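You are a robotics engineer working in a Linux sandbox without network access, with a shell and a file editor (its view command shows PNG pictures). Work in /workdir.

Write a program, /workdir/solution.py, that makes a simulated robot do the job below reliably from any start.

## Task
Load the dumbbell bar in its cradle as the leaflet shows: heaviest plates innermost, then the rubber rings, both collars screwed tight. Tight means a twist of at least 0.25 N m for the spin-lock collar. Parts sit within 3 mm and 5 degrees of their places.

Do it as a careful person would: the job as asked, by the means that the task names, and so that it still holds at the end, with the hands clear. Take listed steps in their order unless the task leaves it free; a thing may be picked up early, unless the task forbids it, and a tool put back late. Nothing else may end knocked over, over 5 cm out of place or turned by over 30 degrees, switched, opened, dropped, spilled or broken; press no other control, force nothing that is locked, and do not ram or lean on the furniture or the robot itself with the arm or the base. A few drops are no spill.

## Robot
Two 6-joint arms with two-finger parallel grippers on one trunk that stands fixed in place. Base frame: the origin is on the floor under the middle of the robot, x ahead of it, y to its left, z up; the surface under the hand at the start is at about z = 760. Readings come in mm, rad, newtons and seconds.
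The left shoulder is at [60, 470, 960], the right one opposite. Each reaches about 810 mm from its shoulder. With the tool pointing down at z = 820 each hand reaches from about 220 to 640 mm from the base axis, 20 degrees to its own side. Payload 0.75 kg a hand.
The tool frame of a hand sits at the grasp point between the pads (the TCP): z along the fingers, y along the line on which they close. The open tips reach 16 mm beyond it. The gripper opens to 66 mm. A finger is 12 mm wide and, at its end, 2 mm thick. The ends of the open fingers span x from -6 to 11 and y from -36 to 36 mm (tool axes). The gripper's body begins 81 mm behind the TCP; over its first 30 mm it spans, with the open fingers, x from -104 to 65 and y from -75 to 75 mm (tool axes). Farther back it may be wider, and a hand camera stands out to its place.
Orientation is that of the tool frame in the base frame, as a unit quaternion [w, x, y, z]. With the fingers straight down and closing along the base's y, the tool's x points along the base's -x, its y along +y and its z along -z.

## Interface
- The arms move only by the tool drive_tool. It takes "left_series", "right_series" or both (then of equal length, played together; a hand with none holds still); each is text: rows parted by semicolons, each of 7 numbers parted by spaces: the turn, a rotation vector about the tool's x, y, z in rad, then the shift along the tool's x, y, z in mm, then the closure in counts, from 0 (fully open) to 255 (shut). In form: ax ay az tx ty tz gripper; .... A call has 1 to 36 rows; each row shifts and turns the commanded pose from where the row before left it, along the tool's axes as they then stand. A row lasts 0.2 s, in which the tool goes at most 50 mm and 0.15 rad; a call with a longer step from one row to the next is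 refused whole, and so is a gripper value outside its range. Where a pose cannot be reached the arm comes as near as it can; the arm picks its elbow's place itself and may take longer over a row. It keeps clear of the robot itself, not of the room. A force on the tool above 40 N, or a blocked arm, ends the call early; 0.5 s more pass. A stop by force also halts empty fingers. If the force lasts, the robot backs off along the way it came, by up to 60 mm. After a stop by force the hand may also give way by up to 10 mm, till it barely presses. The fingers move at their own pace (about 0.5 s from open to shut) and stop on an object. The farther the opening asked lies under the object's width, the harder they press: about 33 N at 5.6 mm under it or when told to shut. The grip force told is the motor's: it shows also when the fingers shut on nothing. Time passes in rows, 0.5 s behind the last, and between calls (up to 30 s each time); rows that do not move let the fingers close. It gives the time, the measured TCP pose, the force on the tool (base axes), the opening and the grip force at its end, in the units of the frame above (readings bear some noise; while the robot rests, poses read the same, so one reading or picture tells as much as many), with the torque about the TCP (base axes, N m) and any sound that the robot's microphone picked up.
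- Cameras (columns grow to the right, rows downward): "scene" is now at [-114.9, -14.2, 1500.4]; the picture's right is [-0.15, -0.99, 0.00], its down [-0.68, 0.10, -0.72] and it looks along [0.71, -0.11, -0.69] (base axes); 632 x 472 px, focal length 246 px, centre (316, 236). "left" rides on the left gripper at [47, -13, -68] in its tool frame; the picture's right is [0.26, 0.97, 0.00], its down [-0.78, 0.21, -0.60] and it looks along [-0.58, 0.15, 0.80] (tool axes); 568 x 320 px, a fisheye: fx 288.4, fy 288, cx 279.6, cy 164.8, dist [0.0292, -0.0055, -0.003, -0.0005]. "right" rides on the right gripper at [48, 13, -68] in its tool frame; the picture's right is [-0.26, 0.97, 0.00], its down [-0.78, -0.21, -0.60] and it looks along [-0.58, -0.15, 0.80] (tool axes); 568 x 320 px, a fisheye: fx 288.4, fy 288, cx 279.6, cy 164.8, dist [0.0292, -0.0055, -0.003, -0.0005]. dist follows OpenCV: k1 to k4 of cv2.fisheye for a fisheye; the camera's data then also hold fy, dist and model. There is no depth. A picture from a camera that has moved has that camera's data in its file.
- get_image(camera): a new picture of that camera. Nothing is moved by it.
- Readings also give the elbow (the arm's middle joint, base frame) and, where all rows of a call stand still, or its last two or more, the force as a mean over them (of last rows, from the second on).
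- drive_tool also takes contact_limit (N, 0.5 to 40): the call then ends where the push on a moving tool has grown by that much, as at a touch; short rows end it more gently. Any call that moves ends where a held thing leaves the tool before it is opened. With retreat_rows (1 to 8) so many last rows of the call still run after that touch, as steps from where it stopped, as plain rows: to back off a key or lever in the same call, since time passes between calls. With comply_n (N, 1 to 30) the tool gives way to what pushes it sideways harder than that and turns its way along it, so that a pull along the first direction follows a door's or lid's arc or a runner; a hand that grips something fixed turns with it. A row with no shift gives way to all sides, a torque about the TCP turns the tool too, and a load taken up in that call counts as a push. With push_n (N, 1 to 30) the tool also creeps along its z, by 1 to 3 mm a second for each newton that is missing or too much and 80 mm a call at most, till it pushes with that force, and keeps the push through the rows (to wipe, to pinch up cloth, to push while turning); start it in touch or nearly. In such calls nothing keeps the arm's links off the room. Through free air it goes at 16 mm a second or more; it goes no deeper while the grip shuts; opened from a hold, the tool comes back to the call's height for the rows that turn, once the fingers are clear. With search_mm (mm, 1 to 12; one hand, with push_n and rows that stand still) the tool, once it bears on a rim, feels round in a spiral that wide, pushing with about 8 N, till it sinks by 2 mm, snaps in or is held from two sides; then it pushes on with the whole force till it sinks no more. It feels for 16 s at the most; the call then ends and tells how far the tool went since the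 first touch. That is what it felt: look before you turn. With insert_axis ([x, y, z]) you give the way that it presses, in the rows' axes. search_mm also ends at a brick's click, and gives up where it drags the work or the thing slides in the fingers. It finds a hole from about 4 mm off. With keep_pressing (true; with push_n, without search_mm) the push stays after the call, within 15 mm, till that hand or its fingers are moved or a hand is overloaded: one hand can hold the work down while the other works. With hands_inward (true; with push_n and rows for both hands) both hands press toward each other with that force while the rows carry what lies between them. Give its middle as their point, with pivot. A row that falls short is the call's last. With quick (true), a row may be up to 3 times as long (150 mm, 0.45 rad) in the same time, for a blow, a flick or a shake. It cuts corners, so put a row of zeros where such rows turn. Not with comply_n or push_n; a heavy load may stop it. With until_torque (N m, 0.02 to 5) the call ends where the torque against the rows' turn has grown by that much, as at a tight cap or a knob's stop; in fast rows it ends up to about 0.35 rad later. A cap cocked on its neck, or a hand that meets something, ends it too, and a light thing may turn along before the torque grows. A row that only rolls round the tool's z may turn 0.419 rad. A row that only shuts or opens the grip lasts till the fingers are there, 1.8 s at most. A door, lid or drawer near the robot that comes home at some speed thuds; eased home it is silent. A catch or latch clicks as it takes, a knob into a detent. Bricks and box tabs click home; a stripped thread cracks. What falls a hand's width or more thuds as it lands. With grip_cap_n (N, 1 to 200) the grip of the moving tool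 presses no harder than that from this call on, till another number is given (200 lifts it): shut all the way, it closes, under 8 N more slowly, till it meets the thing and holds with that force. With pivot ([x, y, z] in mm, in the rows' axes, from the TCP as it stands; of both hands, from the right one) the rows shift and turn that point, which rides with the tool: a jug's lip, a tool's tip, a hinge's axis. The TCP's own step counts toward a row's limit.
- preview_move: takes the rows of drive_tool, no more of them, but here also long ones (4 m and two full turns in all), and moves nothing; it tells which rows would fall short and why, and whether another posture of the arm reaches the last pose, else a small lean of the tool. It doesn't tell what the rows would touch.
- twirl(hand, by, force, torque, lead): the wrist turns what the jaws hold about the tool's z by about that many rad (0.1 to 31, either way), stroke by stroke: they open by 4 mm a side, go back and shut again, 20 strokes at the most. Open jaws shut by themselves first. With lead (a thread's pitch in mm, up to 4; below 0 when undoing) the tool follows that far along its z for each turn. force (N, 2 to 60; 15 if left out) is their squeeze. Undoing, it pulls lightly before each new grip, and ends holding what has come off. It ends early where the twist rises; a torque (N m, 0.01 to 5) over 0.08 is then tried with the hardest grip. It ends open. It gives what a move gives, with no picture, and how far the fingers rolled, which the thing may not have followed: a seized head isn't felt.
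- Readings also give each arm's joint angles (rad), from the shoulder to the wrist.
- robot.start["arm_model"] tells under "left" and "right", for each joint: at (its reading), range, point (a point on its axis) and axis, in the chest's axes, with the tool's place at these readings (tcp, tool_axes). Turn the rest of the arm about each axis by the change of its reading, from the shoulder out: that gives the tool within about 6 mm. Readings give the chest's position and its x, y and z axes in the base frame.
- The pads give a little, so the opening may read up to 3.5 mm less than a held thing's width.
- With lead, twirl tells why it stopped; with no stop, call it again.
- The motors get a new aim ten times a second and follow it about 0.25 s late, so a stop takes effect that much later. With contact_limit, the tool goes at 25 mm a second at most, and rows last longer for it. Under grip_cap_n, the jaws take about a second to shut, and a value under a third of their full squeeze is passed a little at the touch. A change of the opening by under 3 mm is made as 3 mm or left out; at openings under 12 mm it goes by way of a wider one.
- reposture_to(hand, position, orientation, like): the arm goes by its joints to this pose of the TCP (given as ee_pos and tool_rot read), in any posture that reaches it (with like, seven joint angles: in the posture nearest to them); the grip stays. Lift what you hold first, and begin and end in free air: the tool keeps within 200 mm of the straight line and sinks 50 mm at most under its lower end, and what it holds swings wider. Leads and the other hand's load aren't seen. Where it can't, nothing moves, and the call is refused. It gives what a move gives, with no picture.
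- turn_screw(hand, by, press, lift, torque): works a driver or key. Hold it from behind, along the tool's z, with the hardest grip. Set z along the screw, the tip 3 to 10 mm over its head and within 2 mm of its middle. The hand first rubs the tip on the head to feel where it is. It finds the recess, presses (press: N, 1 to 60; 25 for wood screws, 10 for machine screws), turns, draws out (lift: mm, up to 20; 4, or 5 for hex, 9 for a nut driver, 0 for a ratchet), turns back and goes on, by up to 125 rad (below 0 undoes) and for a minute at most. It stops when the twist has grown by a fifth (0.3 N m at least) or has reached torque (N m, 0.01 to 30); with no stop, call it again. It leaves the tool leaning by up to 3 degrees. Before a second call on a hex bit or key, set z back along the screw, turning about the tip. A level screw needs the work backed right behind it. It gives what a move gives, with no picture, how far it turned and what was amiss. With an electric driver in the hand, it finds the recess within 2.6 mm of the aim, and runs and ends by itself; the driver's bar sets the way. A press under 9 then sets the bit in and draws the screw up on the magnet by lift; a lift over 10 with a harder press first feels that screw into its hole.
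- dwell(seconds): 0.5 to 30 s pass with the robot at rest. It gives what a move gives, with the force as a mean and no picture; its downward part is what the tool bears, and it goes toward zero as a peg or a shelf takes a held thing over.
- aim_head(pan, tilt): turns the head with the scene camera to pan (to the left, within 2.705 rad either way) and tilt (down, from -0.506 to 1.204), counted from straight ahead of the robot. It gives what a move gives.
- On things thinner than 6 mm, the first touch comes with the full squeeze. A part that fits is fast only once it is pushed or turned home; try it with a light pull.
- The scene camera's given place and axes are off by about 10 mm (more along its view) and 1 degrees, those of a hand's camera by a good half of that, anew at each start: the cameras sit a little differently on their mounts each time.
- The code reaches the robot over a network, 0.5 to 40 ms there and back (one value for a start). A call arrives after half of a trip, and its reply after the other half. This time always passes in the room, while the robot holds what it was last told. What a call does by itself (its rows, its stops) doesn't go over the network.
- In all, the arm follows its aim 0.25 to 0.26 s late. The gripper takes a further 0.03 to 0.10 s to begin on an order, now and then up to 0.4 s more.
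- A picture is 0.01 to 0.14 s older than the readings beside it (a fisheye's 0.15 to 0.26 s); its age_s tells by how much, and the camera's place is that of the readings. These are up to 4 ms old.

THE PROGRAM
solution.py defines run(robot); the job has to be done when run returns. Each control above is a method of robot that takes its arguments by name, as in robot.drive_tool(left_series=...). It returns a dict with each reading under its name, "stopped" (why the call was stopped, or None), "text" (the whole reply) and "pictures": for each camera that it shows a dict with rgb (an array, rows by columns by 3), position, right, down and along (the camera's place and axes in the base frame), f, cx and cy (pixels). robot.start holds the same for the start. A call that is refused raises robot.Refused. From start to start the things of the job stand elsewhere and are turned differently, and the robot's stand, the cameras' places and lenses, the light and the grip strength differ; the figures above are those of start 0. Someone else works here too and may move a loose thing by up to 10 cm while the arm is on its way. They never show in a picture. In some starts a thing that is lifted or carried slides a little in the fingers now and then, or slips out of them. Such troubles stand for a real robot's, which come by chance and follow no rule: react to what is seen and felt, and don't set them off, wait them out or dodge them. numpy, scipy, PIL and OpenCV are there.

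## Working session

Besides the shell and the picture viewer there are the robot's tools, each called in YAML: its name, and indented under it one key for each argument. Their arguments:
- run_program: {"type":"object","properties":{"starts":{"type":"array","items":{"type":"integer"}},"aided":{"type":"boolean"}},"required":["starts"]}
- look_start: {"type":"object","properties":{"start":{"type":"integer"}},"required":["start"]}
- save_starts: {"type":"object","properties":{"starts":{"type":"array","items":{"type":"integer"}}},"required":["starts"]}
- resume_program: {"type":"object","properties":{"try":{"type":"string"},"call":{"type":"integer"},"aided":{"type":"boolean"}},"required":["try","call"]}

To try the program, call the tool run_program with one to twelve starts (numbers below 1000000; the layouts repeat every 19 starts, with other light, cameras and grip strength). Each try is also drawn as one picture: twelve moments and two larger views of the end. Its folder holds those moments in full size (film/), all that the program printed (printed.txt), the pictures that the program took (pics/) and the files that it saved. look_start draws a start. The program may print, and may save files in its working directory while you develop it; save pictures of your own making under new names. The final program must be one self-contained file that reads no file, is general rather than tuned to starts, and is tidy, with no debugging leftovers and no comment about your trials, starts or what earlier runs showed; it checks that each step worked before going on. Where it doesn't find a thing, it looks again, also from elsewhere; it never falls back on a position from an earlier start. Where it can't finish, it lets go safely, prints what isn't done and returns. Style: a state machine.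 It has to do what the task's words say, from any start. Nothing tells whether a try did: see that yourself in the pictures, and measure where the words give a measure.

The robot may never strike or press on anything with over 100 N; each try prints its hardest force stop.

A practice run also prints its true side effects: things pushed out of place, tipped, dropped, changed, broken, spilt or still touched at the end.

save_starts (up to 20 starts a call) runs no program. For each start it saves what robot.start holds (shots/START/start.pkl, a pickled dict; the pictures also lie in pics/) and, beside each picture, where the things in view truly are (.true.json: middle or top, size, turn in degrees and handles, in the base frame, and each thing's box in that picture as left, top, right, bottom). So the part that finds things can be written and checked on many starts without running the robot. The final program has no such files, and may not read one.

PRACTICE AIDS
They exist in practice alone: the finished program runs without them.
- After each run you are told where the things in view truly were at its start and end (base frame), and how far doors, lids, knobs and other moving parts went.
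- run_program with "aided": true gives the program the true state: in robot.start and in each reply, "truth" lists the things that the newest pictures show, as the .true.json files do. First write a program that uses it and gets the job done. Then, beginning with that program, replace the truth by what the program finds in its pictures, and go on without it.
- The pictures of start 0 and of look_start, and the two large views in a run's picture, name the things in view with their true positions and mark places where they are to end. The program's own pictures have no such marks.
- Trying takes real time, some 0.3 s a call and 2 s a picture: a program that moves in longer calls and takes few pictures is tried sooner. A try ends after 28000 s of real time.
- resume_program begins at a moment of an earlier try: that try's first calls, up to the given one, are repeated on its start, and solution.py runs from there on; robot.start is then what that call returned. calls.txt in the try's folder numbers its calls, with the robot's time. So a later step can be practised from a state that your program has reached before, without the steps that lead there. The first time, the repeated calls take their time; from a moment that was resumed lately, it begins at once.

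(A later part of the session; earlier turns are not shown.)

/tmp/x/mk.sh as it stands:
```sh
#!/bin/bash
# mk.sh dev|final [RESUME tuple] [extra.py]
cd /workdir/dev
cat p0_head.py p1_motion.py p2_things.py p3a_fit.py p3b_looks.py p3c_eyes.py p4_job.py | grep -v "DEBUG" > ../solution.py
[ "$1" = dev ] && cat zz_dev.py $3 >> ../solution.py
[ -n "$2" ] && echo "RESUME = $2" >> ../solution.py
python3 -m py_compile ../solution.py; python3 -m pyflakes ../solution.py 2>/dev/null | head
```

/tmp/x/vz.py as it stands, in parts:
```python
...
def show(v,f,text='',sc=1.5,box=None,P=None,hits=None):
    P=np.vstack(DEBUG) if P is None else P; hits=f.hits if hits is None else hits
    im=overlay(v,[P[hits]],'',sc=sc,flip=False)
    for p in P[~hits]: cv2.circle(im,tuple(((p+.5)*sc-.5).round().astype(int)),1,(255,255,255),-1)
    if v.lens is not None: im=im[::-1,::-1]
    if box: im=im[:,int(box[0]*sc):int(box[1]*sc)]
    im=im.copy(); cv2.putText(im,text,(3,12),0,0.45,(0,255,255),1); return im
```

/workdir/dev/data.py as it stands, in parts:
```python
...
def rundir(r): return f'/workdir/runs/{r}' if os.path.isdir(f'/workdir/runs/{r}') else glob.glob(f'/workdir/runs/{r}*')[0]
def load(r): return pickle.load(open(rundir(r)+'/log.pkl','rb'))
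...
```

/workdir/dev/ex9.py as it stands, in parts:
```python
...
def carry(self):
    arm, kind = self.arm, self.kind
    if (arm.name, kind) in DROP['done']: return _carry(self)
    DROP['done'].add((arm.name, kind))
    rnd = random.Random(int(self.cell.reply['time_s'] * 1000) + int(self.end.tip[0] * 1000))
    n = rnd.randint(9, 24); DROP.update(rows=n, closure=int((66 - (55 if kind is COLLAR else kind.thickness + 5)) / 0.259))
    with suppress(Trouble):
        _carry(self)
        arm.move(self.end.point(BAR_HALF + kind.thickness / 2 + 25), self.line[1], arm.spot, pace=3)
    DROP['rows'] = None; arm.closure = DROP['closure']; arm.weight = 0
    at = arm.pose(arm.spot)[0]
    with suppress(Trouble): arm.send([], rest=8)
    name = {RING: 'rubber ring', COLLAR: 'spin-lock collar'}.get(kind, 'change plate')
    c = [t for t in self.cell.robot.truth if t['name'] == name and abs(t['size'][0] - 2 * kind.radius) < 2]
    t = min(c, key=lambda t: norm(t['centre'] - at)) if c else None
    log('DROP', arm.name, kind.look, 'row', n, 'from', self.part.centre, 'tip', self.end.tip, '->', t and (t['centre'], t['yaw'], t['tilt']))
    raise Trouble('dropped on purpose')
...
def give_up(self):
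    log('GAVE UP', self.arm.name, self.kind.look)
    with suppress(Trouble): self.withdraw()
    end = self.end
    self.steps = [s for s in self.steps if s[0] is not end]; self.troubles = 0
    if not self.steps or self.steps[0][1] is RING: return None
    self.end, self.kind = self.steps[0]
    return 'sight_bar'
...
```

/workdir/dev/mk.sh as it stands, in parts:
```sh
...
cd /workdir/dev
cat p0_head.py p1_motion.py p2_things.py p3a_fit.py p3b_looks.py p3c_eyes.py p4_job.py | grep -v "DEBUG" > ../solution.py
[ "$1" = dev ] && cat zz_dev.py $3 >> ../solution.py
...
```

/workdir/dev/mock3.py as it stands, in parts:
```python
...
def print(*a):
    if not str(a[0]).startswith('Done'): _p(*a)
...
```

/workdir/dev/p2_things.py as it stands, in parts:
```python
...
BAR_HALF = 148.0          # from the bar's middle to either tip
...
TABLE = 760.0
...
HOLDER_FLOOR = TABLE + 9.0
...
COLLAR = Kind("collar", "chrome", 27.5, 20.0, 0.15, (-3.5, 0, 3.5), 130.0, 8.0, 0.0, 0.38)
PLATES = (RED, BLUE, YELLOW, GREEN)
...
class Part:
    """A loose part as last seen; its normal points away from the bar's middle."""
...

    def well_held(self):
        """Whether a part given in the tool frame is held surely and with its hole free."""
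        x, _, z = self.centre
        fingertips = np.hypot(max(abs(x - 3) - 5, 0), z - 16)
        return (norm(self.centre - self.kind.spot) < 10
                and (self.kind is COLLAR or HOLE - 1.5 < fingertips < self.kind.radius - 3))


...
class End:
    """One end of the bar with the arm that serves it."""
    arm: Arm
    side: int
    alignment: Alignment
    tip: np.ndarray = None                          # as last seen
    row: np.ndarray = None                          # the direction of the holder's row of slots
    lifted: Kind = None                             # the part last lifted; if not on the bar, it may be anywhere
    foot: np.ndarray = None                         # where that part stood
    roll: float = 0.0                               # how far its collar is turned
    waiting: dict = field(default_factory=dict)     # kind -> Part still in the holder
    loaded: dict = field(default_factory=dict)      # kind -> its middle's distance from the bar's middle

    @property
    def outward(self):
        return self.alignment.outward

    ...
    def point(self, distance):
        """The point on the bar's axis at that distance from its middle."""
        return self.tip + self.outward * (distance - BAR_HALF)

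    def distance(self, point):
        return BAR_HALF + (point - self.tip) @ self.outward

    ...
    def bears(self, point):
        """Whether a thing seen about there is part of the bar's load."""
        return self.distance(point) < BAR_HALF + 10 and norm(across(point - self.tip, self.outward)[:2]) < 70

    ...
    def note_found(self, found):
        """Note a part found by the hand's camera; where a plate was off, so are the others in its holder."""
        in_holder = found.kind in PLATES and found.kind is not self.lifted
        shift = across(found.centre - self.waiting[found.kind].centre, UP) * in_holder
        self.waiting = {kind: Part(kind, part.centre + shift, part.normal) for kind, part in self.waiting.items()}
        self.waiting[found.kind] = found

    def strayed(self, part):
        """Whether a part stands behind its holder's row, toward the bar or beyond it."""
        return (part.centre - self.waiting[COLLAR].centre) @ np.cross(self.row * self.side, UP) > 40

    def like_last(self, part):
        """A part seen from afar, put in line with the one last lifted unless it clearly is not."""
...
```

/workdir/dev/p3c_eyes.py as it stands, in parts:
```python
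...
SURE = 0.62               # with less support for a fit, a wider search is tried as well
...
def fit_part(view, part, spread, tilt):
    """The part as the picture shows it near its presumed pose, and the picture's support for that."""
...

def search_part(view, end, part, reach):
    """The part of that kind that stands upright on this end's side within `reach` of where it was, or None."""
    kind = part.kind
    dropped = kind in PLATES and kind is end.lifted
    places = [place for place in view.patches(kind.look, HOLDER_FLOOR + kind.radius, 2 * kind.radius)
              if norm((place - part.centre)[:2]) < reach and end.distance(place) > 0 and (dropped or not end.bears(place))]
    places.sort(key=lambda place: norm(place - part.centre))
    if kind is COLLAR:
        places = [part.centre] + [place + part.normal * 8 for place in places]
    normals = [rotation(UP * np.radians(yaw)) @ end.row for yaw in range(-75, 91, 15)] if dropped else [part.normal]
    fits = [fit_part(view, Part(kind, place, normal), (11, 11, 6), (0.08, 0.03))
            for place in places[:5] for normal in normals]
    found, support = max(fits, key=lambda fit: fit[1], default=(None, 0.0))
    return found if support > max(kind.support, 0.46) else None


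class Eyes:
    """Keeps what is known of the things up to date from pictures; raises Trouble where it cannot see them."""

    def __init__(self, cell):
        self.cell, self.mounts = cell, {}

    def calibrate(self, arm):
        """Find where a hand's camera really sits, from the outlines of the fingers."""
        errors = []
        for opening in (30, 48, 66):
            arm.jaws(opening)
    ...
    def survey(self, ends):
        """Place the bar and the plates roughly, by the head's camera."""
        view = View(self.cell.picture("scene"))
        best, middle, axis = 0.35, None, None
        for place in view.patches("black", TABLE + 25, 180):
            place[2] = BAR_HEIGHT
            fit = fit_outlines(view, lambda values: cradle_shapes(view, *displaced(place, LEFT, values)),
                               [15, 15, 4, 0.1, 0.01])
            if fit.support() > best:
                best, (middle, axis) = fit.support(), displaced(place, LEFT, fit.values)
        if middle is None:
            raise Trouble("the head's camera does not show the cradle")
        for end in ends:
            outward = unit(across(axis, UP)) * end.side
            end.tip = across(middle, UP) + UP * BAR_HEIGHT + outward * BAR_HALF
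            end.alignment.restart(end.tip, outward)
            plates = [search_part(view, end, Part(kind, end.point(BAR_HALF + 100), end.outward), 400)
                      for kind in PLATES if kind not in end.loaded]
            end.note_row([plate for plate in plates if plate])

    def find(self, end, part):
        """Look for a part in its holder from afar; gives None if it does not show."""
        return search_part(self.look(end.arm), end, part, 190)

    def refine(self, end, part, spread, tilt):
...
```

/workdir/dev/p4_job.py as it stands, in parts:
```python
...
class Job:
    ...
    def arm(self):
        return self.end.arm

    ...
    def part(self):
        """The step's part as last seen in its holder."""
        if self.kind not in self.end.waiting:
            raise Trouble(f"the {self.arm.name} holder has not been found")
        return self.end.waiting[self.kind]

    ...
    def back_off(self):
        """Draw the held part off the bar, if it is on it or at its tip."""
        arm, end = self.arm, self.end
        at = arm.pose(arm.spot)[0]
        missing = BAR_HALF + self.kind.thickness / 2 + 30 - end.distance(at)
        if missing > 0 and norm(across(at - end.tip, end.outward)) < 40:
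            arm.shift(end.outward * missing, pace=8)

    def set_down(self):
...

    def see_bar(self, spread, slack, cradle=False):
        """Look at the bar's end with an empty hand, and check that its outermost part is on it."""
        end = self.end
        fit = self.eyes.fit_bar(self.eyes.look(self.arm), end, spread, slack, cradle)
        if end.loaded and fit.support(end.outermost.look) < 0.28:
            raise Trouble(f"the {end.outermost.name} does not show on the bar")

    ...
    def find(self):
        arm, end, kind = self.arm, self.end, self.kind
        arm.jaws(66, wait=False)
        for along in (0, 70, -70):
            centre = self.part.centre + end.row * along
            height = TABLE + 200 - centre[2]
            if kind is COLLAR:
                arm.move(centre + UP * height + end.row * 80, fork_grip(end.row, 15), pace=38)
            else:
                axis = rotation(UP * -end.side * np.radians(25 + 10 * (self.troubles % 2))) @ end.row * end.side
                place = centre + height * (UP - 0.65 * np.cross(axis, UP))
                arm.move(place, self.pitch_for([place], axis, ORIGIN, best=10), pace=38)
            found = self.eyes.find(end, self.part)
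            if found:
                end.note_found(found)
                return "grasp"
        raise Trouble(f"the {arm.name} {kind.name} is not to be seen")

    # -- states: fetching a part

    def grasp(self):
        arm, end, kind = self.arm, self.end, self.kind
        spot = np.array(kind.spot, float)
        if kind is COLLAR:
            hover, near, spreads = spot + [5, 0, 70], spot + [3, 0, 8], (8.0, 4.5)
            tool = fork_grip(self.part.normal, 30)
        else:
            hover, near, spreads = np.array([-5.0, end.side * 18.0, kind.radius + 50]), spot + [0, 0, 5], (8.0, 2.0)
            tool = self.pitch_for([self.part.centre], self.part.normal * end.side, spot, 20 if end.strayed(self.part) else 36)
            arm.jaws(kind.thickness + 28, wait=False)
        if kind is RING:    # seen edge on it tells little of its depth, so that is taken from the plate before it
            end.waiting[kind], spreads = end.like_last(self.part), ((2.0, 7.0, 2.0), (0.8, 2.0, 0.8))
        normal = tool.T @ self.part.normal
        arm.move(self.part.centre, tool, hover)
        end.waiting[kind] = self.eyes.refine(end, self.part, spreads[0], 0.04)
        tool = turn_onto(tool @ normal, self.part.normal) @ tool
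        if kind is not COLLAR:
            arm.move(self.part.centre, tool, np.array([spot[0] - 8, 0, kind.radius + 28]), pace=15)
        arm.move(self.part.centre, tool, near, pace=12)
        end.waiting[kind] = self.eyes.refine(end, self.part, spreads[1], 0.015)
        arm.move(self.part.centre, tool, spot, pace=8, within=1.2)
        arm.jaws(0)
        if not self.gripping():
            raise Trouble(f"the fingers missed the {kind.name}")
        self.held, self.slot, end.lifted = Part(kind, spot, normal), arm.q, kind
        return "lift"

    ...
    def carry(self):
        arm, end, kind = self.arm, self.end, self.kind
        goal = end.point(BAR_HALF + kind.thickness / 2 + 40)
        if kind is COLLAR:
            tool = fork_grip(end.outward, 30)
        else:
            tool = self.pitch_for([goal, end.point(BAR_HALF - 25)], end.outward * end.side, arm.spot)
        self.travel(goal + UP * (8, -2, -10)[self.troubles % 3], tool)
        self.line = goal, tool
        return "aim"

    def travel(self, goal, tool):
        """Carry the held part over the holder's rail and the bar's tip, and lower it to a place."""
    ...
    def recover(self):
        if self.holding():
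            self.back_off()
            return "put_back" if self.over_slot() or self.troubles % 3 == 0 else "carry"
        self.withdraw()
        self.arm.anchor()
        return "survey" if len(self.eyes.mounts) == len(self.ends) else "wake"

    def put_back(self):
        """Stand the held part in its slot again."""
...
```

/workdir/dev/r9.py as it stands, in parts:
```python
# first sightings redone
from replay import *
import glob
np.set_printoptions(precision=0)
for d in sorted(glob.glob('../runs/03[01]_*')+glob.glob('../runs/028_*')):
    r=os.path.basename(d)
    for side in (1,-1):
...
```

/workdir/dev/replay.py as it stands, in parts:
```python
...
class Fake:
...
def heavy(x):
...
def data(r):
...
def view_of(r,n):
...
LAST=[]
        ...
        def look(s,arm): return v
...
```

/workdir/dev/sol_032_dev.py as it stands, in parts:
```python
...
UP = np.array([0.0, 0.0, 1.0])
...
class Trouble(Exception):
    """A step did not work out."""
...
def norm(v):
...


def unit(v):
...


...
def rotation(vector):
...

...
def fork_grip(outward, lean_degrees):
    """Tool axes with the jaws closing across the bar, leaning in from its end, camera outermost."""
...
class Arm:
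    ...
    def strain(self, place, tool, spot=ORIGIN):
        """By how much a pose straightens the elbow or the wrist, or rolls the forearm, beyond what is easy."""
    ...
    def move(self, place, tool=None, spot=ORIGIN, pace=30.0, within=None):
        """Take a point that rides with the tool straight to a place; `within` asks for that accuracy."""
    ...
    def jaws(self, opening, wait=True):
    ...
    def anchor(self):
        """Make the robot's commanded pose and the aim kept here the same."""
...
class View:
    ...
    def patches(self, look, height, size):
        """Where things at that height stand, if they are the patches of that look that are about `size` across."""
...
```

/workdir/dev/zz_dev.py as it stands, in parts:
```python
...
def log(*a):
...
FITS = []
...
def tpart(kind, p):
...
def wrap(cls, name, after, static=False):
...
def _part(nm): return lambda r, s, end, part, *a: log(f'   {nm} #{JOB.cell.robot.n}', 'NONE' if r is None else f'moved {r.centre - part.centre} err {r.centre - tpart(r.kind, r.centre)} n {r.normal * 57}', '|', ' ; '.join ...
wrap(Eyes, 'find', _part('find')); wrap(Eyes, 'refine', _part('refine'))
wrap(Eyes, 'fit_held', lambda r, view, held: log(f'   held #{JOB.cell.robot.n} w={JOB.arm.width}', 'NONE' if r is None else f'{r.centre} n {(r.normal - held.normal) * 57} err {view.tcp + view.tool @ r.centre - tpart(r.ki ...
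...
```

```bash
cd /workdir/dev; python3 - <<'E'
def sub(p, a, b):
    s=open(p).read(); assert s.count(a)==1, (p, a, s.count(a)); open(p,'w').write(s.replace(a,b))
s=open('p3c_eyes.py').read()
a=s.index('def search_part'); b=s.index('class Eyes')
s=s[:a]+'''def search_part(view, end, part, reach):
    """The part of that kind that stands upright in this end's holder within `reach` of where it was, or None."""
    kind = part.kind
    places = [place for place in view.patches(kind.look, HOLDER_FLOOR + kind.radius, 2 * kind.radius)
              if norm((place - part.centre)[:2]) < reach and end.distance(place) > 0 and not end.bears(place)]
    places.sort(key=lambda place: norm(place - part.centre))
    if kind is COLLAR:
        places = [part.centre] + [place + part.normal * 8 for place in places]
    fits = [fit_part(view, Part(kind, place, part.normal), (11, 11, 6), (0.08, 0.03)) for place in places[:5]]
    found, support = max(fits, key=lambda fit: fit[1], default=(None, 0.0))
    return found if support > max(kind.support, 0.46) else None


def search_stray(view, end, kind):
    """A plate of that kind that stands or leans anywhere on this end's side, or None."""
    places = [place for place in view.patches(kind.look, TABLE + kind.radius, 2 * kind.radius)
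              if end.distance(place) > 0 and norm(place - end.tip) < 350]
    normals = [rotation(UP * np.radians(yaw)) @ unit(end.outward + UP * lean)
               for yaw in range(-60, 91, 30) for lean in (0.0, 0.4)]
    fits = [fit_part(view, Part(kind, place, normal), (12, 12, 8), 0.18) for place in places[:4] for normal in normals]
    fits = [fit_part(view, part, 7, 0.08) for part, _ in sorted(fits, key=lambda fit: -fit[1])[:4]]
    found, support = max(fits, key=lambda fit: fit[1], default=(None, 0.0))
    return found if support > SURE and found.normal[2] < 0.65 else None


'''+s[b:]
open('p3c_eyes.py','w').write(s)
sub('p3c_eyes.py','''        """Look for a part in its holder from afar; gives None if it does not show."""
        return search_part(self.look(end.arm), end, part, 190)
''','''        """Look for a part from afar; gives None if it does not show."""
        view = self.look(end.arm)
        if end.mislaid(part.kind):
            return search_part(view, end, part, 25) or search_stray(view, end, part.kind)
        return search_part(view, end, part, 190)
''')
sub('p3c_eyes.py','''for kind in PLATES if kind not in end.loaded]''','''for kind in PLATES if kind not in end.loaded and not end.mislaid(kind)]''')
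sub('p2_things.py','''    lifted: Kind = None                             # the part last lifted; if not on the bar, it may be anywhere
''','''    lifted: Kind = None                             # the part last lifted
''')
sub('p2_things.py','''        in_holder = found.kind in PLATES and found.kind is not self.lifted
''','''        in_holder = found.kind in PLATES and not self.mislaid(found.kind)
''')
sub('p2_things.py','''    def strayed(self, part):
        """Whether a part stands behind its holder's row, toward the bar or beyond it."""
        return (part.centre - self.waiting[COLLAR].centre) @ np.cross(self.row * self.side, UP) > 40

''','''    def mislaid(self, kind):
        """Whether that is a plate which has been lifted but not loaded, and so may have rolled anywhere."""
        return kind in PLATES and kind is self.lifted and kind not in self.loaded

''')
sub('p4_job.py',''', spot, 20 if end.strayed(self.part) else 36)''',''', spot, 30 if end.mislaid(kind) else 36)''')
sub('p4_job.py','''        for along in (0, 70, -70):
            centre = self.part.centre + end.row * along
            height''','''        centres = [self.part.centre + end.row * along for along in (0, 70, -70)]
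        if end.mislaid(kind):
            centres[1:] = [end.point(BAR_HALF + out) + [ahead, 0, -35] for out, ahead in ((50, -20), (130, -20), (70, 90))]
        for centre in centres:
            height''')
sub('p4_job.py','''        self.travel(goal + UP * (8, -2, -10)[self.troubles % 3], tool)
''','''        lookout = goal + UP * (8, -2, -10)[self.troubles % 3]
        self.travel(lookout + end.outward * 30, tool)
        arm.move(lookout, tool, arm.spot, pace=15)
''')
sub('p4_job.py','''        self.arm.anchor()
        return "survey" if''','''        self.arm.anchor()
        if self.end.mislaid(self.kind) and self.troubles % 3:
            return "find"
        return "survey" if''')
E
python3 - <<'E'
import sys; sys.path.insert(0,'/workdir/dev')
s=open('/workdir/dev/r9.py').read()
open('/workdir/dev/r10.py','w').write('''# stray search on the pictures of the drop runs
from replay import *
import glob,re
np.set_printoptions(precision=0)
for r in sys.argv[1:]:
    L={e['n']:e for e in pickle.load(open(rundir(r)+'/log.pkl','rb'))}
    for rec in data(r)[2]:
        if rec['name']!='find' and not (rec['name']=='fit_bar' and rec['tag'].startswith(('sight','push'))): continue
        end=heavy(rec['args'][1]); kind=end.lifted
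        if kind is None or not end.mislaid(kind): continue
        v,e=view_of(r,rec['n']); t=time.time(); LAST.clear(); f=search_stray(v,end,kind)
        T=[x for x in L[rec['n']]['rep'].get('truth',[]) if x['name']=='change plate' and abs(x['size'][0]-2*kind.radius)<2 and end.distance(np.array(x['centre']))>0]
        print(r,rec['n'],rec['name'],kind.look,'true',[(x['centre'],x['yaw'],x['tilt']) for x in T],'->',f and (f.centre,f.normal*57),len(LAST),[round(x.support(kind.look),2) for x,_ in LAST[-4:]],f'{time.time()-t:.0f}s')
''')
E
export OMP_NUM_THREADS=1 OPENBLAS_NUM_THREADS=1; (timeout 560 python3 r10.py 034_start1 034_start17 > /tmp/a.txt 2>&1 &  timeout 560 python3 r10.py 034_start13 034_start0 > /tmp/b.txt 2>&1; wait); cat /tmp/a.txt /tmp/b.txt | sed 's/np.float64//g; s/array//g; s/034_start//; s/\.0\b//g' | cut -c1-170
```

```text
1 43 fit_bar red true [([553, 273, 825], 0, 90)] -> (([562., 276., 832.]), ([ 0., 57.,  1.])) 16 [(0.97), (0.97), (0.97), (0.97)] 3s
1 45 find red true [([553, 273, 825], 0, 90)] -> (([563., 278., 832.]), ([ 1., 57.,  1.])) 28 [(0.97), (0.97), (0.97), (0.97)] 4s
1 124 fit_bar red true [([477, -124, 825], 179, 90)] -> (([ 482., -122.,  828.]), ([ -1., -57.,   0.])) 16 [(0.96), (0.96), (0.96), (0.91)] 3s
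1 126 find red true [([477, -124, 825], 179, 90)] -> (([ 490., -114.,  834.]), ([ -1., -57.,   0.])) 40 [(0.94), (0.94), (0.89), (0.9)] 2s
1 128 find red true [([477, -124, 825], 179, 90)] -> (([ 485., -118.,  835.]), ([ -0., -57.,   0.])) 28 [(0.89), (0.9), (0.89), (0.92)] 1s
1 130 find red true [([477, -124, 825], 179, 90)] -> (([ 527., -107.,  829.]), ([  3., -57.,  -3.])) 28 [(0.89), (0.84), (0.78), (0.57)] 1s
1 136 fit_bar red true [([477, -124, 825], 179, 90)] -> (([ 484., -121.,  829.]), ([ -1., -57.,   0.])) 28 [(0.96), (0.96), (0.61), (0.95)] 6s
1 138 find red true [([477, -124, 825], 179, 90)] -> (([ 485., -119.,  833.]), ([ -0., -57.,   0.])) 40 [(0.84), (0.78), (0.53), (0.47)] 4s
1 221 fit_bar blue true [([482, 243, 814], -75, 66)] -> (([484., 249., 815.]), ([ 1., 52., 24.])) 16 [(0.97), (0.97), (0.97), (0.97)] 3s
1 223 find blue true [([482, 243, 814], -75, 66)] -> None 0 [] 0s
1 225 find blue true [([482, 243, 814], -75, 66)] -> (([474., 240., 819.]), ([33., 46.,  3.])) 16 [(0.91), (0.95), (0.93), (0.93)] 1s
1 227 find blue true [([482, 243, 814], -75, 66)] -> None 0 [] 0s
1 233 fit_bar blue true [([482, 243, 814], -75, 66)] -> (([486., 251., 815.]), ([ 1., 52., 24.])) 16 [(0.95), (0.97), (0.96), (0.95)] 3s
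1 235 find blue true [([482, 243, 814], -75, 66)] -> (([503., 248., 812.]), ([21., 51., 14.])) 16 [(0.65), (0.67), (0.64), (0.62)] 1s
1 237 find blue true [([482, 243, 814], -75, 66)] -> (([485., 244., 816.]), ([ 2., 52., 23.])) 16 [(0.88), (0.9), (0.9), (0.9)] 1s
1 239 find blue true [([482, 243, 814], -75, 66)] -> None 0 [] 0s
1 274 fit_bar blue true [([461, -91, 816], -153, 80)] -> (([464., -86., 818.]), ([ -2., -56.,  10.])) 16 [(0.97), (0.97), (0.97), (0.97)] 3s
1 277 fit_bar blue true [([461, -91, 816], -153, 80)] -> (([464., -86., 817.]), ([ -2., -56.,   9.])) 16 [(0.97), (0.97), (0.73), (0.96)] 5s
1 287 fit_bar blue true [([461, -91, 816], -153, 80)] -> (([465., -86., 818.]), ([ -2., -56.,   9.])) 16 [(0.97), (0.96), (0.96), (0.96)] 3s
1 290 fit_bar blue true [([461, -91, 816], -153, 80)] -> None 28 [(0.96), (0.95), (0.97), (0.97)] 8s
17 45 fit_bar red true [([519, 148, 825], 177, 90)] -> (([520., 159., 827.]), ([ 4., 57., -1.])) 16 [(0.91), (0.92), (0.92), (0.93)] 3s
17 47 find red true [([519, 148, 825], 177, 90)] -> (([520., 163., 819.]), ([ 3., 57.,  1.])) 16 [(0.87), (0.87), (0.87), (0.9)] 3s
17 120 fit_bar red true [([943, -270, 825], -176, 90)] -> None 0 [] 0s
17 122 find red true [([943, -270, 825], -176, 90)] -> None 0 [] 0s
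17 124 find red true [([943, -270, 825], -176, 90)] -> None 0 [] 0s
17 126 find red true [([943, -270, 825], -176, 90)] -> None 0 [] 0s
17 132 fit_bar red true [([943, -270, 825], -176, 90)] -> None 0 [] 0s
17 134 find red true [([943, -270, 825], -176, 90)] -> None 0 [] 0s
17 136 find red true [([943, -270, 825], -176, 90)] -> None 0 [] 0s
17 138 find red true [([943, -270, 825], -176, 90)] -> None 0 [] 0s
17 167 fit_bar blue true [([589, 161, 817], 0, 90)] -> (([602., 164., 817.]), ([ 1., 57., -0.])) 16 [(0.93), (0.93), (0.94), (0.93)] 3s
17 169 find blue true [([589, 161, 817], 0, 90)] -> (([602., 167., 815.]), ([ 0., 57.,  0.])) 16 [(0.91), (0.92), (0.91), (0.91)] 4s
17 247 fit_bar yellow true [([1040, 205, 807], -1, 90)] -> None 0 [] 0s
17 249 find yellow true [([1040, 205, 807], -1, 90)] -> None 0 [] 0s
17 251 find yellow true [([1040, 205, 807], -1, 90)] -> None 0 [] 0s
17 253 find yellow true [([1040, 205, 807], -1, 90)] -> None 0 [] 0s
17 259 fit_bar yellow true [([1040, 205, 807], -1, 90)] -> None 0 [] 0s
17 261 find yellow true [([1040, 205, 807], -1, 90)] -> None 0 [] 0s
17 263 find yellow true [([1040, 205, 807], -1, 90)] -> None 0 [] 0s
17 265 find yellow true [([1040, 205, 807], -1, 90)] -> None 0 [] 0s
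13 42 fit_bar red true [([475, 107, 825], 179, 90)] -> (([475., 111., 827.]), ([ 2., 57., -1.])) 16 [(0.96), (0.96), (0.96), (0.96)] 4s
13 44 find red true [([475, 107, 825], 179, 90)] -> (([473., 113., 825.]), ([ 2., 57.,  1.])) 16 [(0.85), (0.85), (0.84), (0.83)] 3s
13 132 fit_bar red true [([458, -252, 819], -77, 62)] -> (([ 464., -260.,  822.]), ([-25., -44.,  27.])) 16 [(0.97), (0.97), (0.97), (0.97)] 4s
13 138 fit_bar red true [([458, -252, 819], -77, 62)] -> (([ 463., -260.,  822.]), ([-25., -44.,  27.])) 16 [(0.95), (0.95), (0.95), (0.95)] 3s
13 167 fit_bar blue true [([498, 82, 816], -41, 73)] -> (([498.,  79., 817.]), ([11., 54., 16.])) 16 [(0.97), (0.97), (0.97), (0.97)] 3s
13 169 find blue true [([498, 82, 816], -41, 73)] -> None 0 [] 0s
13 171 find blue true [([498, 82, 816], -41, 73)] -> (([495.,  72., 812.]), ([22., 50., 16.])) 16 [(0.73), (0.71), (0.71), (0.65)] 1s
13 173 find blue true [([498, 82, 816], -41, 73)] -> None 0 [] 0s
13 179 fit_bar blue true [([498, 82, 816], -41, 73)] -> (([497.,  77., 815.]), ([11., 54., 16.])) 16 [(0.96), (0.96), (0.96), (0.96)] 3s
13 182 fit_bar blue true [([498, 82, 816], -41, 73)] -> (([498.,  80., 817.]), ([11., 54., 16.])) 16 [(0.96), (0.97), (0.97), (0.97)] 5s
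0 46 fit_bar red true [([531, 212, 824], -88, 90)] -> (([543., 210., 828.]), ([-1., 57., -0.])) 16 [(0.96), (0.96), (0.96), (0.96)] 3s
0 48 find red true [([531, 212, 824], -88, 90)] -> (([548., 209., 833.]), ([ 0., 57.,  1.])) 28 [(0.96), (0.96), (0.96), (0.96)] 4s
0 135 fit_bar red true [([527, -172, 824], -90, 90)] -> (([ 538., -178.,  829.]), ([ -1., -57.,   1.])) 16 [(0.97), (0.96), (0.97), (0.97)] 6s
0 137 find red true [([527, -172, 824], -90, 90)] -> (([ 557., -177.,  834.]), ([ -2., -57.,   1.])) 40 [(0.9), (0.92), (0.92), (0.9)] 2s
0 139 find red true [([527, -172, 824], -90, 90)] -> (([ 547., -181.,  836.]), ([ -1., -57.,   1.])) 28 [(0.89), (0.92), (0.89), (0.87)] 1s
0 141 find red true [([527, -172, 824], -90, 90)] -> (([ 586., -171.,  828.]), ([  1., -57.,  -3.])) 40 [(0.89), (0.87), (0.86), (0.87)] 2s
0 147 fit_bar red true [([527, -172, 824], -90, 90)] -> (([ 541., -181.,  829.]), ([ -1., -57.,   1.])) 16 [(0.96), (0.95), (0.96), (0.95)] 4s
0 149 find red true [([527, -172, 824], -90, 90)] -> (([ 547., -182.,  836.]), ([ -1., -57.,   1.])) 40 [(0.97), (0.97), (0.97), (0.97)] 5s
0 244 fit_bar blue true [([527, 213, 817], 0, 90)] -> (([534., 211., 817.]), ([ 0., 57., -0.])) 16 [(0.95), (0.95), (0.95), (0.95)] 3s
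0 246 find blue true [([527, 213, 817], 0, 90)] -> (([535., 212., 818.]), ([ 0., 57.,  1.])) 16 [(0.8), (0.79), (0.8), (0.8)] 3s
0 320 fit_bar blue true [([575, -176, 817], 180, 90)] -> (([ 588., -186.,  820.]), ([ -2., -57.,  -0.])) 16 [(0.97), (0.97), (0.97), (0.97)] 3s
0 323 fit_bar blue true [([585, -176, 817], 180, 90)] -> (([ 590., -186.,  818.]), ([ -3., -57.,  -1.])) 16 [(0.97), (0.97), (0.98), (0.57)] 5s
0 326 find blue true [([606, -176, 817], 180, 90)] -> None 0 [] 0s
0 328 find blue true [([606, -176, 817], 180, 90)] -> (([ 634., -189.,  818.]), ([ -4., -57.,  -1.])) 16 [(0.86), (0.81), (0.83), (0.79)] 1s
0 330 find blue true [([606, -176, 817], 180, 90)] -> None 0 [] 0s
0 336 fit_bar blue true [([606, -176, 817], 180, 90)] -> (([ 620., -189.,  820.]), ([ -2., -57.,  -0.])) 16 [(0.97), (0.97), (0.97), (0.97)] 3s
0 339 fit_bar blue true [([606, -176, 817], 180, 90)] -> (([ 620., -187.,  819.]), ([ -2., -57.,  -1.])) 16 [(0.96), (0.96), (0.96), (0.56)] 5s
0 342 find blue true [([606, -176, 817], 180, 90)] -> (([ 620., -190.,  819.]), ([ -1., -57.,   1.])) 40 [(0.91), (0.91), (0.91), (0.91)] 4s
0 432 fit_bar yellow true [([524, 256, 765], 106, 180)] -> None 0 [] 0s
0 434 find yellow true [([524, 256, 765], 106, 180)] -> (([528., 257., 767.]), ([-46.,  17.,  30.])) 16 [(0.62), (0.63), (0.63), (0.51)] 3s
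0 436 find yellow true [([524, 256, 765], 106, 180)] -> (([513., 266., 786.]), ([-45.,  35.,   7.])) 16 [(0.81), (0.8), (0.83), (0.75)] 2s
0 447 fit_bar yellow true [([524, 256, 765], 106, 180)] -> None 0 [] 0s
0 450 fit_bar yellow true [([524, 256, 765], 106, 180)] -> None 0 [] 0s
0 453 find yellow true [([524, 256, 765], 106, 180)] -> (([525., 257., 769.]), ([-52.,  11.,  20.])) 16 [(0.96), (0.96), (0.61), (0.54)] 3s
0 455 find yellow true [([524, 256, 765], 106, 180)] -> (([510., 265., 789.]), ([-49.,  28.,   7.])) 16 [(0.8), (0.75), (0.53), (0.44)] 3s
0 496 fit_bar yellow true [([522, -140, 807], -26, 81)] -> (([ 537., -149.,  808.]), ([ -1., -56.,   9.])) 16 [(0.97), (0.97), (0.97), (0.97)] 3s
0 498 find yellow true [([522, -140, 807], -26, 81)] -> (([ 539., -152.,  808.]), ([ -2., -56.,   9.])) 16 [(0.96), (0.96), (0.96), (0.96)] 3s
0 512 fit_bar yellow true [([522, -140, 807], -26, 81)] -> (([ 538., -150.,  808.]), ([ -2., -56.,   9.])) 16 [(0.97), (0.97), (0.96), (0.96)] 3s
0 514 find yellow true [([522, -140, 807], -26, 81)] -> (([ 540., -153.,  808.]), ([ -2., -56.,  10.])) 16 [(0.96), (0.96), (0.94), (0.96)] 3s
```

```bash
cd /workdir/dev; python3 - <<'E'
def sub(p, a, b):
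    s=open(p).read(); assert s.count(a)==1, (p, a, s.count(a)); open(p,'w').write(s.replace(a,b))
s=open('p3c_eyes.py').read()
a=s.index('def search_stray'); b=s.index('class Eyes')
s=s[:a]+s[b:]
open('p3c_eyes.py','w').write(s)
sub('p3c_eyes.py','''        """Look for a part from afar; gives None if it does not show."""
        view = self.look(end.arm)
        if end.mislaid(part.kind):
            return search_part(view, end, part, 25) or search_stray(view, end, part.kind)
        return search_part(view, end, part, 190)
''','''        """Look for a part in its holder from afar; gives None if it does not show."""
        return search_part(self.look(end.arm), end, part, 30 if end.mislaid(part.kind) else 190)

    def seek(self, end, kind):
        """Look for a plate that stands or leans anywhere on this end's side; gives None if it does not show."""
        view = self.look(end.arm)
        places = [place for place in view.patches(kind.look, TABLE + kind.radius, 2 * kind.radius)
                  if end.distance(place) > 0 and norm(place - end.tip) < 350]
        normals = [rotation(UP * np.radians(yaw)) @ unit(end.outward + UP * lean)
                   for yaw in range(-60, 91, 30) for lean in (0.0, 0.4)]
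        fits = [fit_part(view, Part(kind, place, normal), (12, 12, 8), 0.18) for place in places[:4] for normal in normals]
        fits = [fit_part(view, part, 7, 0.08) for part, _ in sorted(fits, key=lambda fit: -fit[1])[:4]]
        fits = [(part, support) for part, support in fits if support > 0.75 and part.standing()]
        return max(fits, key=lambda fit: fit[1], default=(None,))[0]
''')
sub('p2_things.py','''    def well_held(self):
''','''    def standing(self):
        """Whether it rests on its rim on the table, upright or leaning."""
        steepness = norm(self.normal[:2])
        return steepness > 0.75 and abs(self.centre[2] - self.kind.radius * steepness - TABLE - 4) < 18

    def well_held(self):
''')
sub('p4_job.py','''        centres = [self.part.centre + end.row * along for along in (0, 70, -70)]
        if end.mislaid(kind):
            centres[1:] = [end.point(BAR_HALF + out) + [ahead, 0, -35] for out, ahead in ((50, -20), (130, -20), (70, 90))]
        for centre in centres:
            height''','''        for along in (0, 70, -70):
            centre = self.part.centre + end.row * along
            height''')
sub('p4_job.py','''                end.note_found(found)
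                return "grasp"
        raise Trouble(f"the {arm.name} {kind.name} is not to be seen")
''','''                end.note_found(found)
                return "grasp"
            if end.mislaid(kind):
                return "seek"
        raise Trouble(f"the {arm.name} {kind.name} is not to be seen")

    def seek(self):
        """Look over the table for a plate that has fallen."""
        end = self.end
        for out, ahead in ((70, 0), (170, 0), (90, -110), (90, 110)):
            self.overlook(end.point(BAR_HALF + out) + [ahead, 0, 0])
            found = self.eyes.seek(end, self.kind)
            if found:
                end.note_found(found)
                return "grasp"
        raise Trouble(f"the {self.arm.name} {self.kind.name} stands nowhere within reach")
''')
sub('p4_job.py','''        arm, end = self.arm, self.end
        arm.jaws(66, wait=False)
        tools = [fork_grip(end.outward, lean + 5 * (self.troubles % 3)) for lean in (10, 20, 30)]
        poses = [(end.point(BAR_HALF + 30) - tool[:, 2] * 110, tool) for tool in tools]
        arm.move(*min(poses, key=lambda pose: arm.strain(*pose)), pace=38)
        self.see_bar(''','''        end = self.end
        self.overlook(end.point(BAR_HALF + 30))
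        self.see_bar(''')
sub('p4_job.py','''    def see_bar(self, spread, slack, cradle=False):
''','''    def overlook(self, place):
        """Hold the empty hand over a place, with its camera looking toward the bar's middle."""
        arm = self.arm
        arm.jaws(66, wait=False)
        tools = [fork_grip(self.end.outward, lean + 5 * (self.troubles % 3)) for lean in (10, 20, 30)]
        poses = [(place - tool[:, 2] * 110, tool) for tool in tools]
        arm.move(*min(poses, key=lambda pose: arm.strain(*pose)), pace=38)

    def see_bar(self, spread, slack, cradle=False):
''')
sub('zz_dev.py',"wrap(Eyes, 'find', _part('find'));","wrap(Eyes, 'seek', lambda r, s, end, kind: log(f'   seek #{JOB.cell.robot.n}', 'NONE' if r is None else f'{r.centre} err {r.centre - tpart(r.kind, r.centre)} n {r.normal * 57}', '|', len(FITS), [round(f.support(kind.look), 2) for f in FITS[-4:]]))\nwrap(Eyes, 'find', _part('find'));")
s=open('ex9.py').read()
s=s.replace("rnd.randint(9, 24)","rnd.randint(11, 30)")
open('ex9.py','w').write(s)
E
./mk.sh dev "" ex9.py
```

```text
(no output)
```

run_program:
  starts: [2,5,14,11]
  aided: true

```text
start 2: the program ran to its end; ended at 524 s after 376 calls; force stops 0; side effects: none; picture: runs/035_start2/film.png
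truly, at the start (base frame, mm): change plate middle [340.0, 330.0, 815.0], turned 89.0 degrees; change plate middle [346.0, 238.0, 833.0], turned 89.0 degrees; rubber ring middle [348.0, 192.0, 794.0], turned 89.0 degrees; change plate middle [351.0, 146.0, 803.0], turned 89.0 degrees; change plate middle [354.0, 101.0, 825.0], turned 89.0 degrees; change plate middle [355.0, -65.0, 825.0], turned 172.0 degrees; rubber ring middle [355.0, -111.0, 794.0], turned 172.0 degrees; change plate middle [355.0, -157.0, 803.0], turned 172.0 degrees; change plate middle [355.0, -203.0, 833.0], turned 170.0 degrees; change plate middle [355.0, -295.0, 815.0], turned 172.0 degrees; spin-lock collar middle [343.0, 284.0, 796.0], turned -85.0 degrees; spin-lock collar middle [355.0, -249.0, 796.0], turned -91.0 degrees; plate holder middle [358.0, -180.0, 797.0], turned -90.0 degrees; plate holder middle [350.0, 215.0, 797.0], turned -87.0 degrees; dumbbell bar middle [525.0, 20.0, 850.0], turned -90.0 degrees; loading cradle middle [525.0, 20.0, 812.0], turned -90.0 degrees
truly, at the end (base frame, mm): change plate middle [340.0, 330.0, 816.0], turned -89.0 degrees; change plate middle [524.0, 100.0, 849.0], turned -180.0 degrees; rubber ring middle [348.0, 192.0, 794.0], turned -63.0 degrees; change plate middle [351.0, 146.0, 804.0], turned -1.0 degrees; change plate middle [1109.0, 252.0, 817.0], turned -179.0 degrees; change plate middle [524.0, -72.0, 849.0], turned 0.0 degrees; rubber ring middle [355.0, -111.0, 794.0], turned -177.0 degrees; change plate middle [355.0, -157.0, 804.0], turned -180.0 degrees; change plate middle [525.0, -62.0, 849.0], turned 0.0 degrees; change plate middle [529.0, -254.0, 765.0], turned 81.0 degrees; spin-lock collar middle [343.0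, 284.0, 796.0], turned -86.0 degrees; spin-lock collar middle [355.0, -249.0, 796.0], turned -90.0 degrees; plate holder middle [350.0, 216.0, 797.0], turned -87.0 degrees; plate holder middle [358.0, -180.0, 797.0], turned -90.0 degrees; table box left latch middle [647.0, -389.0, 879.0], turned to 150.0 degrees (shut 0.0, open 150.0); teal t-shirt middle [398.0, -686.0, 790.0], its own corners (two of the hem, then the upper outer ends) [[321.0, -665.0, 762.0], [387.0, -714.0, 765.0], [386.0, -771.0, 761.0], [343.0, -596.0, 761.0]], the middle of its top edge [497.0, -710.0, 769.0], 18% lying open
truly, parts that move: table box left latch turns from 0 (shut) to 150 (open) degrees: 148 at the start, 148 to 150 on the way, 150 at the end
Trouble in carry: dropped on purpose
Trouble in carry: dropped on purpose
Trouble in carry: dropped on purpose
Trouble in seek: the left 0.75 kg plate stands nowhere within reach
Trouble in seek: the left 0.75 kg plate stands nowhere within reach
Trouble in carry: dropped on purpose
Trouble in carry: dropped on purpose
Trouble in grasp: the right 0.5 kg plate is no longer where it was
Trouble in grasp: the right 0.5 kg plate is no longer where it was

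start 5: the program ran to its end; ended at 422 s after 274 calls; force stops 0; side effects: none; picture: runs/035_start5/film.png
truly, at the start (base frame, mm): change plate middle [305.0, 385.0, 815.0], turned 88.0 degrees; change plate middle [305.0, 293.0, 833.0], turned 87.0 degrees; rubber ring middle [305.0, 247.0, 794.0], turned 88.0 degrees; change plate middle [305.0, 201.0, 803.0], turned 88.0 degrees; change plate middle [305.0, 155.0, 825.0], turned 88.0 degrees; change plate middle [305.0, -15.0, 825.0], turned 172.0 degrees; rubber ring middle [305.0, -61.0, 794.0], turned 172.0 degrees; change plate middle [305.0, -107.0, 803.0], turned 172.0 degrees; change plate middle [305.0, -153.0, 833.0], turned 170.0 degrees; change plate middle [305.0, -245.0, 815.0], turned 172.0 degrees; spin-lock collar middle [305.0, 339.0, 796.0], turned -89.0 degrees; spin-lock collar middle [305.0, -199.0, 796.0], turned -91.0 degrees; plate holder middle [308.0, -130.0, 797.0], turned -90.0 degrees; dumbbell bar middle [475.0, 70.0, 850.0], turned -90.0 degrees; loading cradle middle [475.0, 70.0, 812.0], turned -90.0 degrees; plate holder middle [308.0, 270.0, 797.0], turned -90.0 degrees
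truly, at the end (base frame, mm): change plate middle [305.0, 385.0, 816.0], turned -1.0 degrees; change plate middle [437.0, 247.0, 765.0], turned -95.0 degrees; rubber ring middle [305.0, 247.0, 794.0], turned 0.0 degrees; change plate middle [305.0, 201.0, 804.0], turned 0.0 degrees; change plate middle [305.0, 155.0, 826.0], turned 0.0 degrees; change plate middle [475.0, -24.0, 849.0], turned 172.0 degrees; rubber ring middle [305.0, -61.0, 794.0], turned -147.0 degrees; change plate middle [305.0, -107.0, 804.0], turned 173.0 degrees; change plate middle [475.0, -13.0, 849.0], turned 1.0 degrees; change plate middle [473.0, -87.0, 765.0], turned -89.0 degrees; spin-lock collar middle [305.0, 339.0, 796.0], turned -102.0 degrees; spin-lock collar middle [305.0, -199.0, 796.0], turned -92.0 degrees; plate holder middle [307.0, 270.0, 797.0], turned -90.0 degrees; table box left latch middle [587.0, -327.0, 879.0], turned to 148.0 degrees (shut 0.0, open 150.0); teal t-shirt middle [348.0, -636.0, 790.0], its own corners (two of the hem, then the upper outer ends) [[271.0, -615.0, 762.0], [337.0, -664.0, 765.0], [336.0, -721.0, 761.0], [293.0, -546.0, 761.0]], the middle of its top edge [447.0, -660.0, 769.0], 18% lying open; storage box middle [590.0, -500.0, 840.0], turned -89.0 degrees
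truly, parts that move: table box left latch turns from 0 (shut) to 150 (open) degrees: 148 at the start, 148 to 148 on the way, 148 at the end
Trouble in carry: dropped on purpose
Trouble in seek: the left 1 kg plate stands nowhere within reach
Trouble in seek: the left 1 kg plate stands nowhere within reach
Trouble in carry: dropped on purpose
Trouble in carry: dropped on purpose
Trouble in carry: dropped on purpose
Trouble in grasp: the right 0.5 kg plate is no longer where it was
Trouble in seek: the right 0.5 kg plate stands nowhere within reach

start 14: the program ran to its end; ended at 533 s after 356 calls; force stops 0; side effects: none; picture: runs/035_start14/film.png
truly, at the start (base frame, mm): change plate middle [305.0, 235.0, 815.0], turned 88.0 degrees; change plate middle [305.0, 143.0, 833.0], turned 87.0 degrees; rubber ring middle [305.0, 97.0, 794.0], turned 88.0 degrees; change plate middle [305.0, 51.0, 803.0], turned 88.0 degrees; change plate middle [305.0, 5.0, 825.0], turned 88.0 degrees; change plate middle [305.0, -165.0, 825.0], turned 172.0 degrees; rubber ring middle [305.0, -211.0, 794.0], turned 172.0 degrees; change plate middle [305.0, -257.0, 803.0], turned 172.0 degrees; change plate middle [305.0, -303.0, 833.0], turned 170.0 degrees; change plate middle [305.0, -395.0, 815.0], turned 172.0 degrees; spin-lock collar middle [305.0, 189.0, 796.0], turned -89.0 degrees; spin-lock collar middle [305.0, -349.0, 796.0], turned -91.0 degrees; table box left latch middle [587.0, -477.0, 879.0], turned to 148.0 degrees (shut 0.0, open 150.0); plate holder middle [308.0, 120.0, 797.0], turned -90.0 degrees; dumbbell bar middle [475.0, -80.0, 850.0], turned -90.0 degrees; plate holder middle [308.0, -280.0, 797.0], turned -90.0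 degrees
truly, at the end (base frame, mm): change plate middle [463.0, 155.0, 765.0], turned 92.0 degrees; change plate middle [473.0, -3.0, 849.0], turned -176.0 degrees; rubber ring middle [299.0, 97.0, 794.0], turned 2.0 degrees; change plate middle [300.0, 51.0, 803.0], turned 16.0 degrees; change plate middle [472.0, 10.0, 849.0], turned -179.0 degrees; change plate middle [455.0, -357.0, 765.0], turned 66.0 degrees; rubber ring middle [305.0, -211.0, 794.0], turned -171.0 degrees; change plate middle [305.0, -257.0, 804.0], turned 166.0 degrees; change plate middle [484.0, -163.0, 849.0], turned -178.0 degrees; change plate middle [305.0, -395.0, 816.0], turned 10.0 degrees; spin-lock collar middle [297.0, 189.0, 796.0], turned -88.0 degrees; spin-lock collar middle [305.0, -349.0, 796.0], turned -91.0 degrees; plate holder middle [308.0, -280.0, 797.0], turned -90.0 degrees; table box left latch middle [586.0, -477.0, 879.0], turned to 148.0 degrees (shut 0.0, open 150.0); plate holder middle [301.0, 120.0, 797.0], turned -88.0 degrees; dumbbell bar middle [479.0, -82.0, 850.0], turned -86.0 degrees
truly, parts that move: table box left latch turns from 0 (shut) to 150 (open) degrees: 148 at the start, 148 to 148 on the way, 148 at the end
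Trouble in carry: dropped on purpose
Trouble in carry: dropped on purpose
Trouble in carry: dropped on purpose
Trouble in carry: dropped on purpose
Trouble in grasp: the right 0.75 kg plate is no longer where it was
Trouble in grasp: the right 0.75 kg plate is no longer where it was
Trouble in carry: dropped on purpose
Trouble in grasp: the left 0.5 kg plate is no longer where it was
Trouble in grasp: the left 0.5 kg plate is no longer where it was

start 11: the program ran to its end; ended at 490 s after 355 calls; force stops 0; side effects: none; picture: runs/035_start11/film.png
truly, at the start (base frame, mm): change plate middle [305.0, 485.0, 815.0], turned 88.0 degrees; change plate middle [305.0, 393.0, 833.0], turned 87.0 degrees; rubber ring middle [305.0, 347.0, 794.0], turned 88.0 degrees; change plate middle [305.0, 301.0, 803.0], turned 88.0 degrees; change plate middle [305.0, 255.0, 825.0], turned 88.0 degrees; change plate middle [305.0, 85.0, 825.0], turned 172.0 degrees; rubber ring middle [305.0, 39.0, 794.0], turned 172.0 degrees; change plate middle [305.0, -7.0, 803.0], turned 172.0 degrees; change plate middle [305.0, -53.0, 833.0], turned 170.0 degrees; change plate middle [305.0, -145.0, 815.0], turned 172.0 degrees; spin-lock collar middle [305.0, 439.0, 796.0], turned -89.0 degrees; spin-lock collar middle [305.0, -99.0, 796.0], turned -91.0 degrees; teal t-shirt middle [348.0, -535.0, 790.0], its own corners (two of the hem, then the upper outer ends) [[271.0, -515.0, 762.0], [337.0, -564.0, 765.0], [336.0, -621.0, 761.0], [293.0, -446.0, 761.0]], the middle of its top edge [447.0, -560.0, 769.0], 18% lying open; table box right latch middle [593.0, -573.0, 879.0], turned to 148.0 degrees (shut 0.0, open 150.0); storage box middle [590.0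, -400.0, 840.0], turned -89.0 degrees; table box left latch middle [587.0, -227.0, 879.0], turned to 148.0 degrees (shut 0.0, open 150.0)
truly, at the end (base frame, mm): change plate middle [475.0, 471.0, 765.0], turned 104.0 degrees; change plate middle [474.0, 251.0, 849.0], turned 180.0 degrees; rubber ring middle [305.0, 347.0, 794.0], turned 4.0 degrees; change plate middle [305.0, 301.0, 804.0], turned 2.0 degrees; change plate middle [474.0, 261.0, 849.0], turned 0.0 degrees; change plate middle [630.0, 10.0, 817.0], turned 2.0 degrees; rubber ring middle [305.0, 39.0, 794.0], turned -124.0 degrees; change plate middle [305.0, -7.0, 804.0], turned 173.0 degrees; change plate middle [474.0, 90.0, 849.0], turned 0.0 degrees; change plate middle [305.0, -145.0, 816.0], turned 155.0 degrees; spin-lock collar middle [305.0, 439.0, 796.0], turned -89.0 degrees; spin-lock collar middle [305.0, -99.0, 796.0], turned -90.0 degrees; plate holder middle [308.0, 370.0, 797.0], turned -90.0 degrees; teal t-shirt middle [348.0, -535.0, 790.0], its own corners (two of the hem, then the upper outer ends) [[271.0, -515.0, 762.0], [337.0, -564.0, 765.0], [336.0, -621.0, 761.0], [293.0, -446.0, 761.0]], the middle of its top edge [447.0, -560.0, 769.0], 18% lying open; dumbbell bar middle [474.0, 170.0, 850.0], turned -90.0 degrees; storage box middle [590.0, -400.0, 840.0], turned -89.0 degrees
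truly, parts that move: table box right latch turns from 0 (shut) to 150 (open) degrees: 148 at the start, 148 to 148 on the way, 148 at the end; table box left latch turns from 0 (shut) to 150 (open) degrees: 148 at the start, 148 to 148 on the way, 148 at the end
Trouble in carry: dropped on purpose
Trouble in carry: dropped on purpose
Trouble in carry: dropped on purpose
Trouble in carry: dropped on purpose
Trouble in grasp: the right arm cannot reach [626.  14. 819.]
Trouble in grasp: the right arm cannot reach [629.  15. 817.]
Trouble in carry: dropped on purpose
Trouble in grasp: the left arm cannot reach [415. 446. 827.]
Trouble in grasp: the left arm cannot reach [411. 443. 830.]
```

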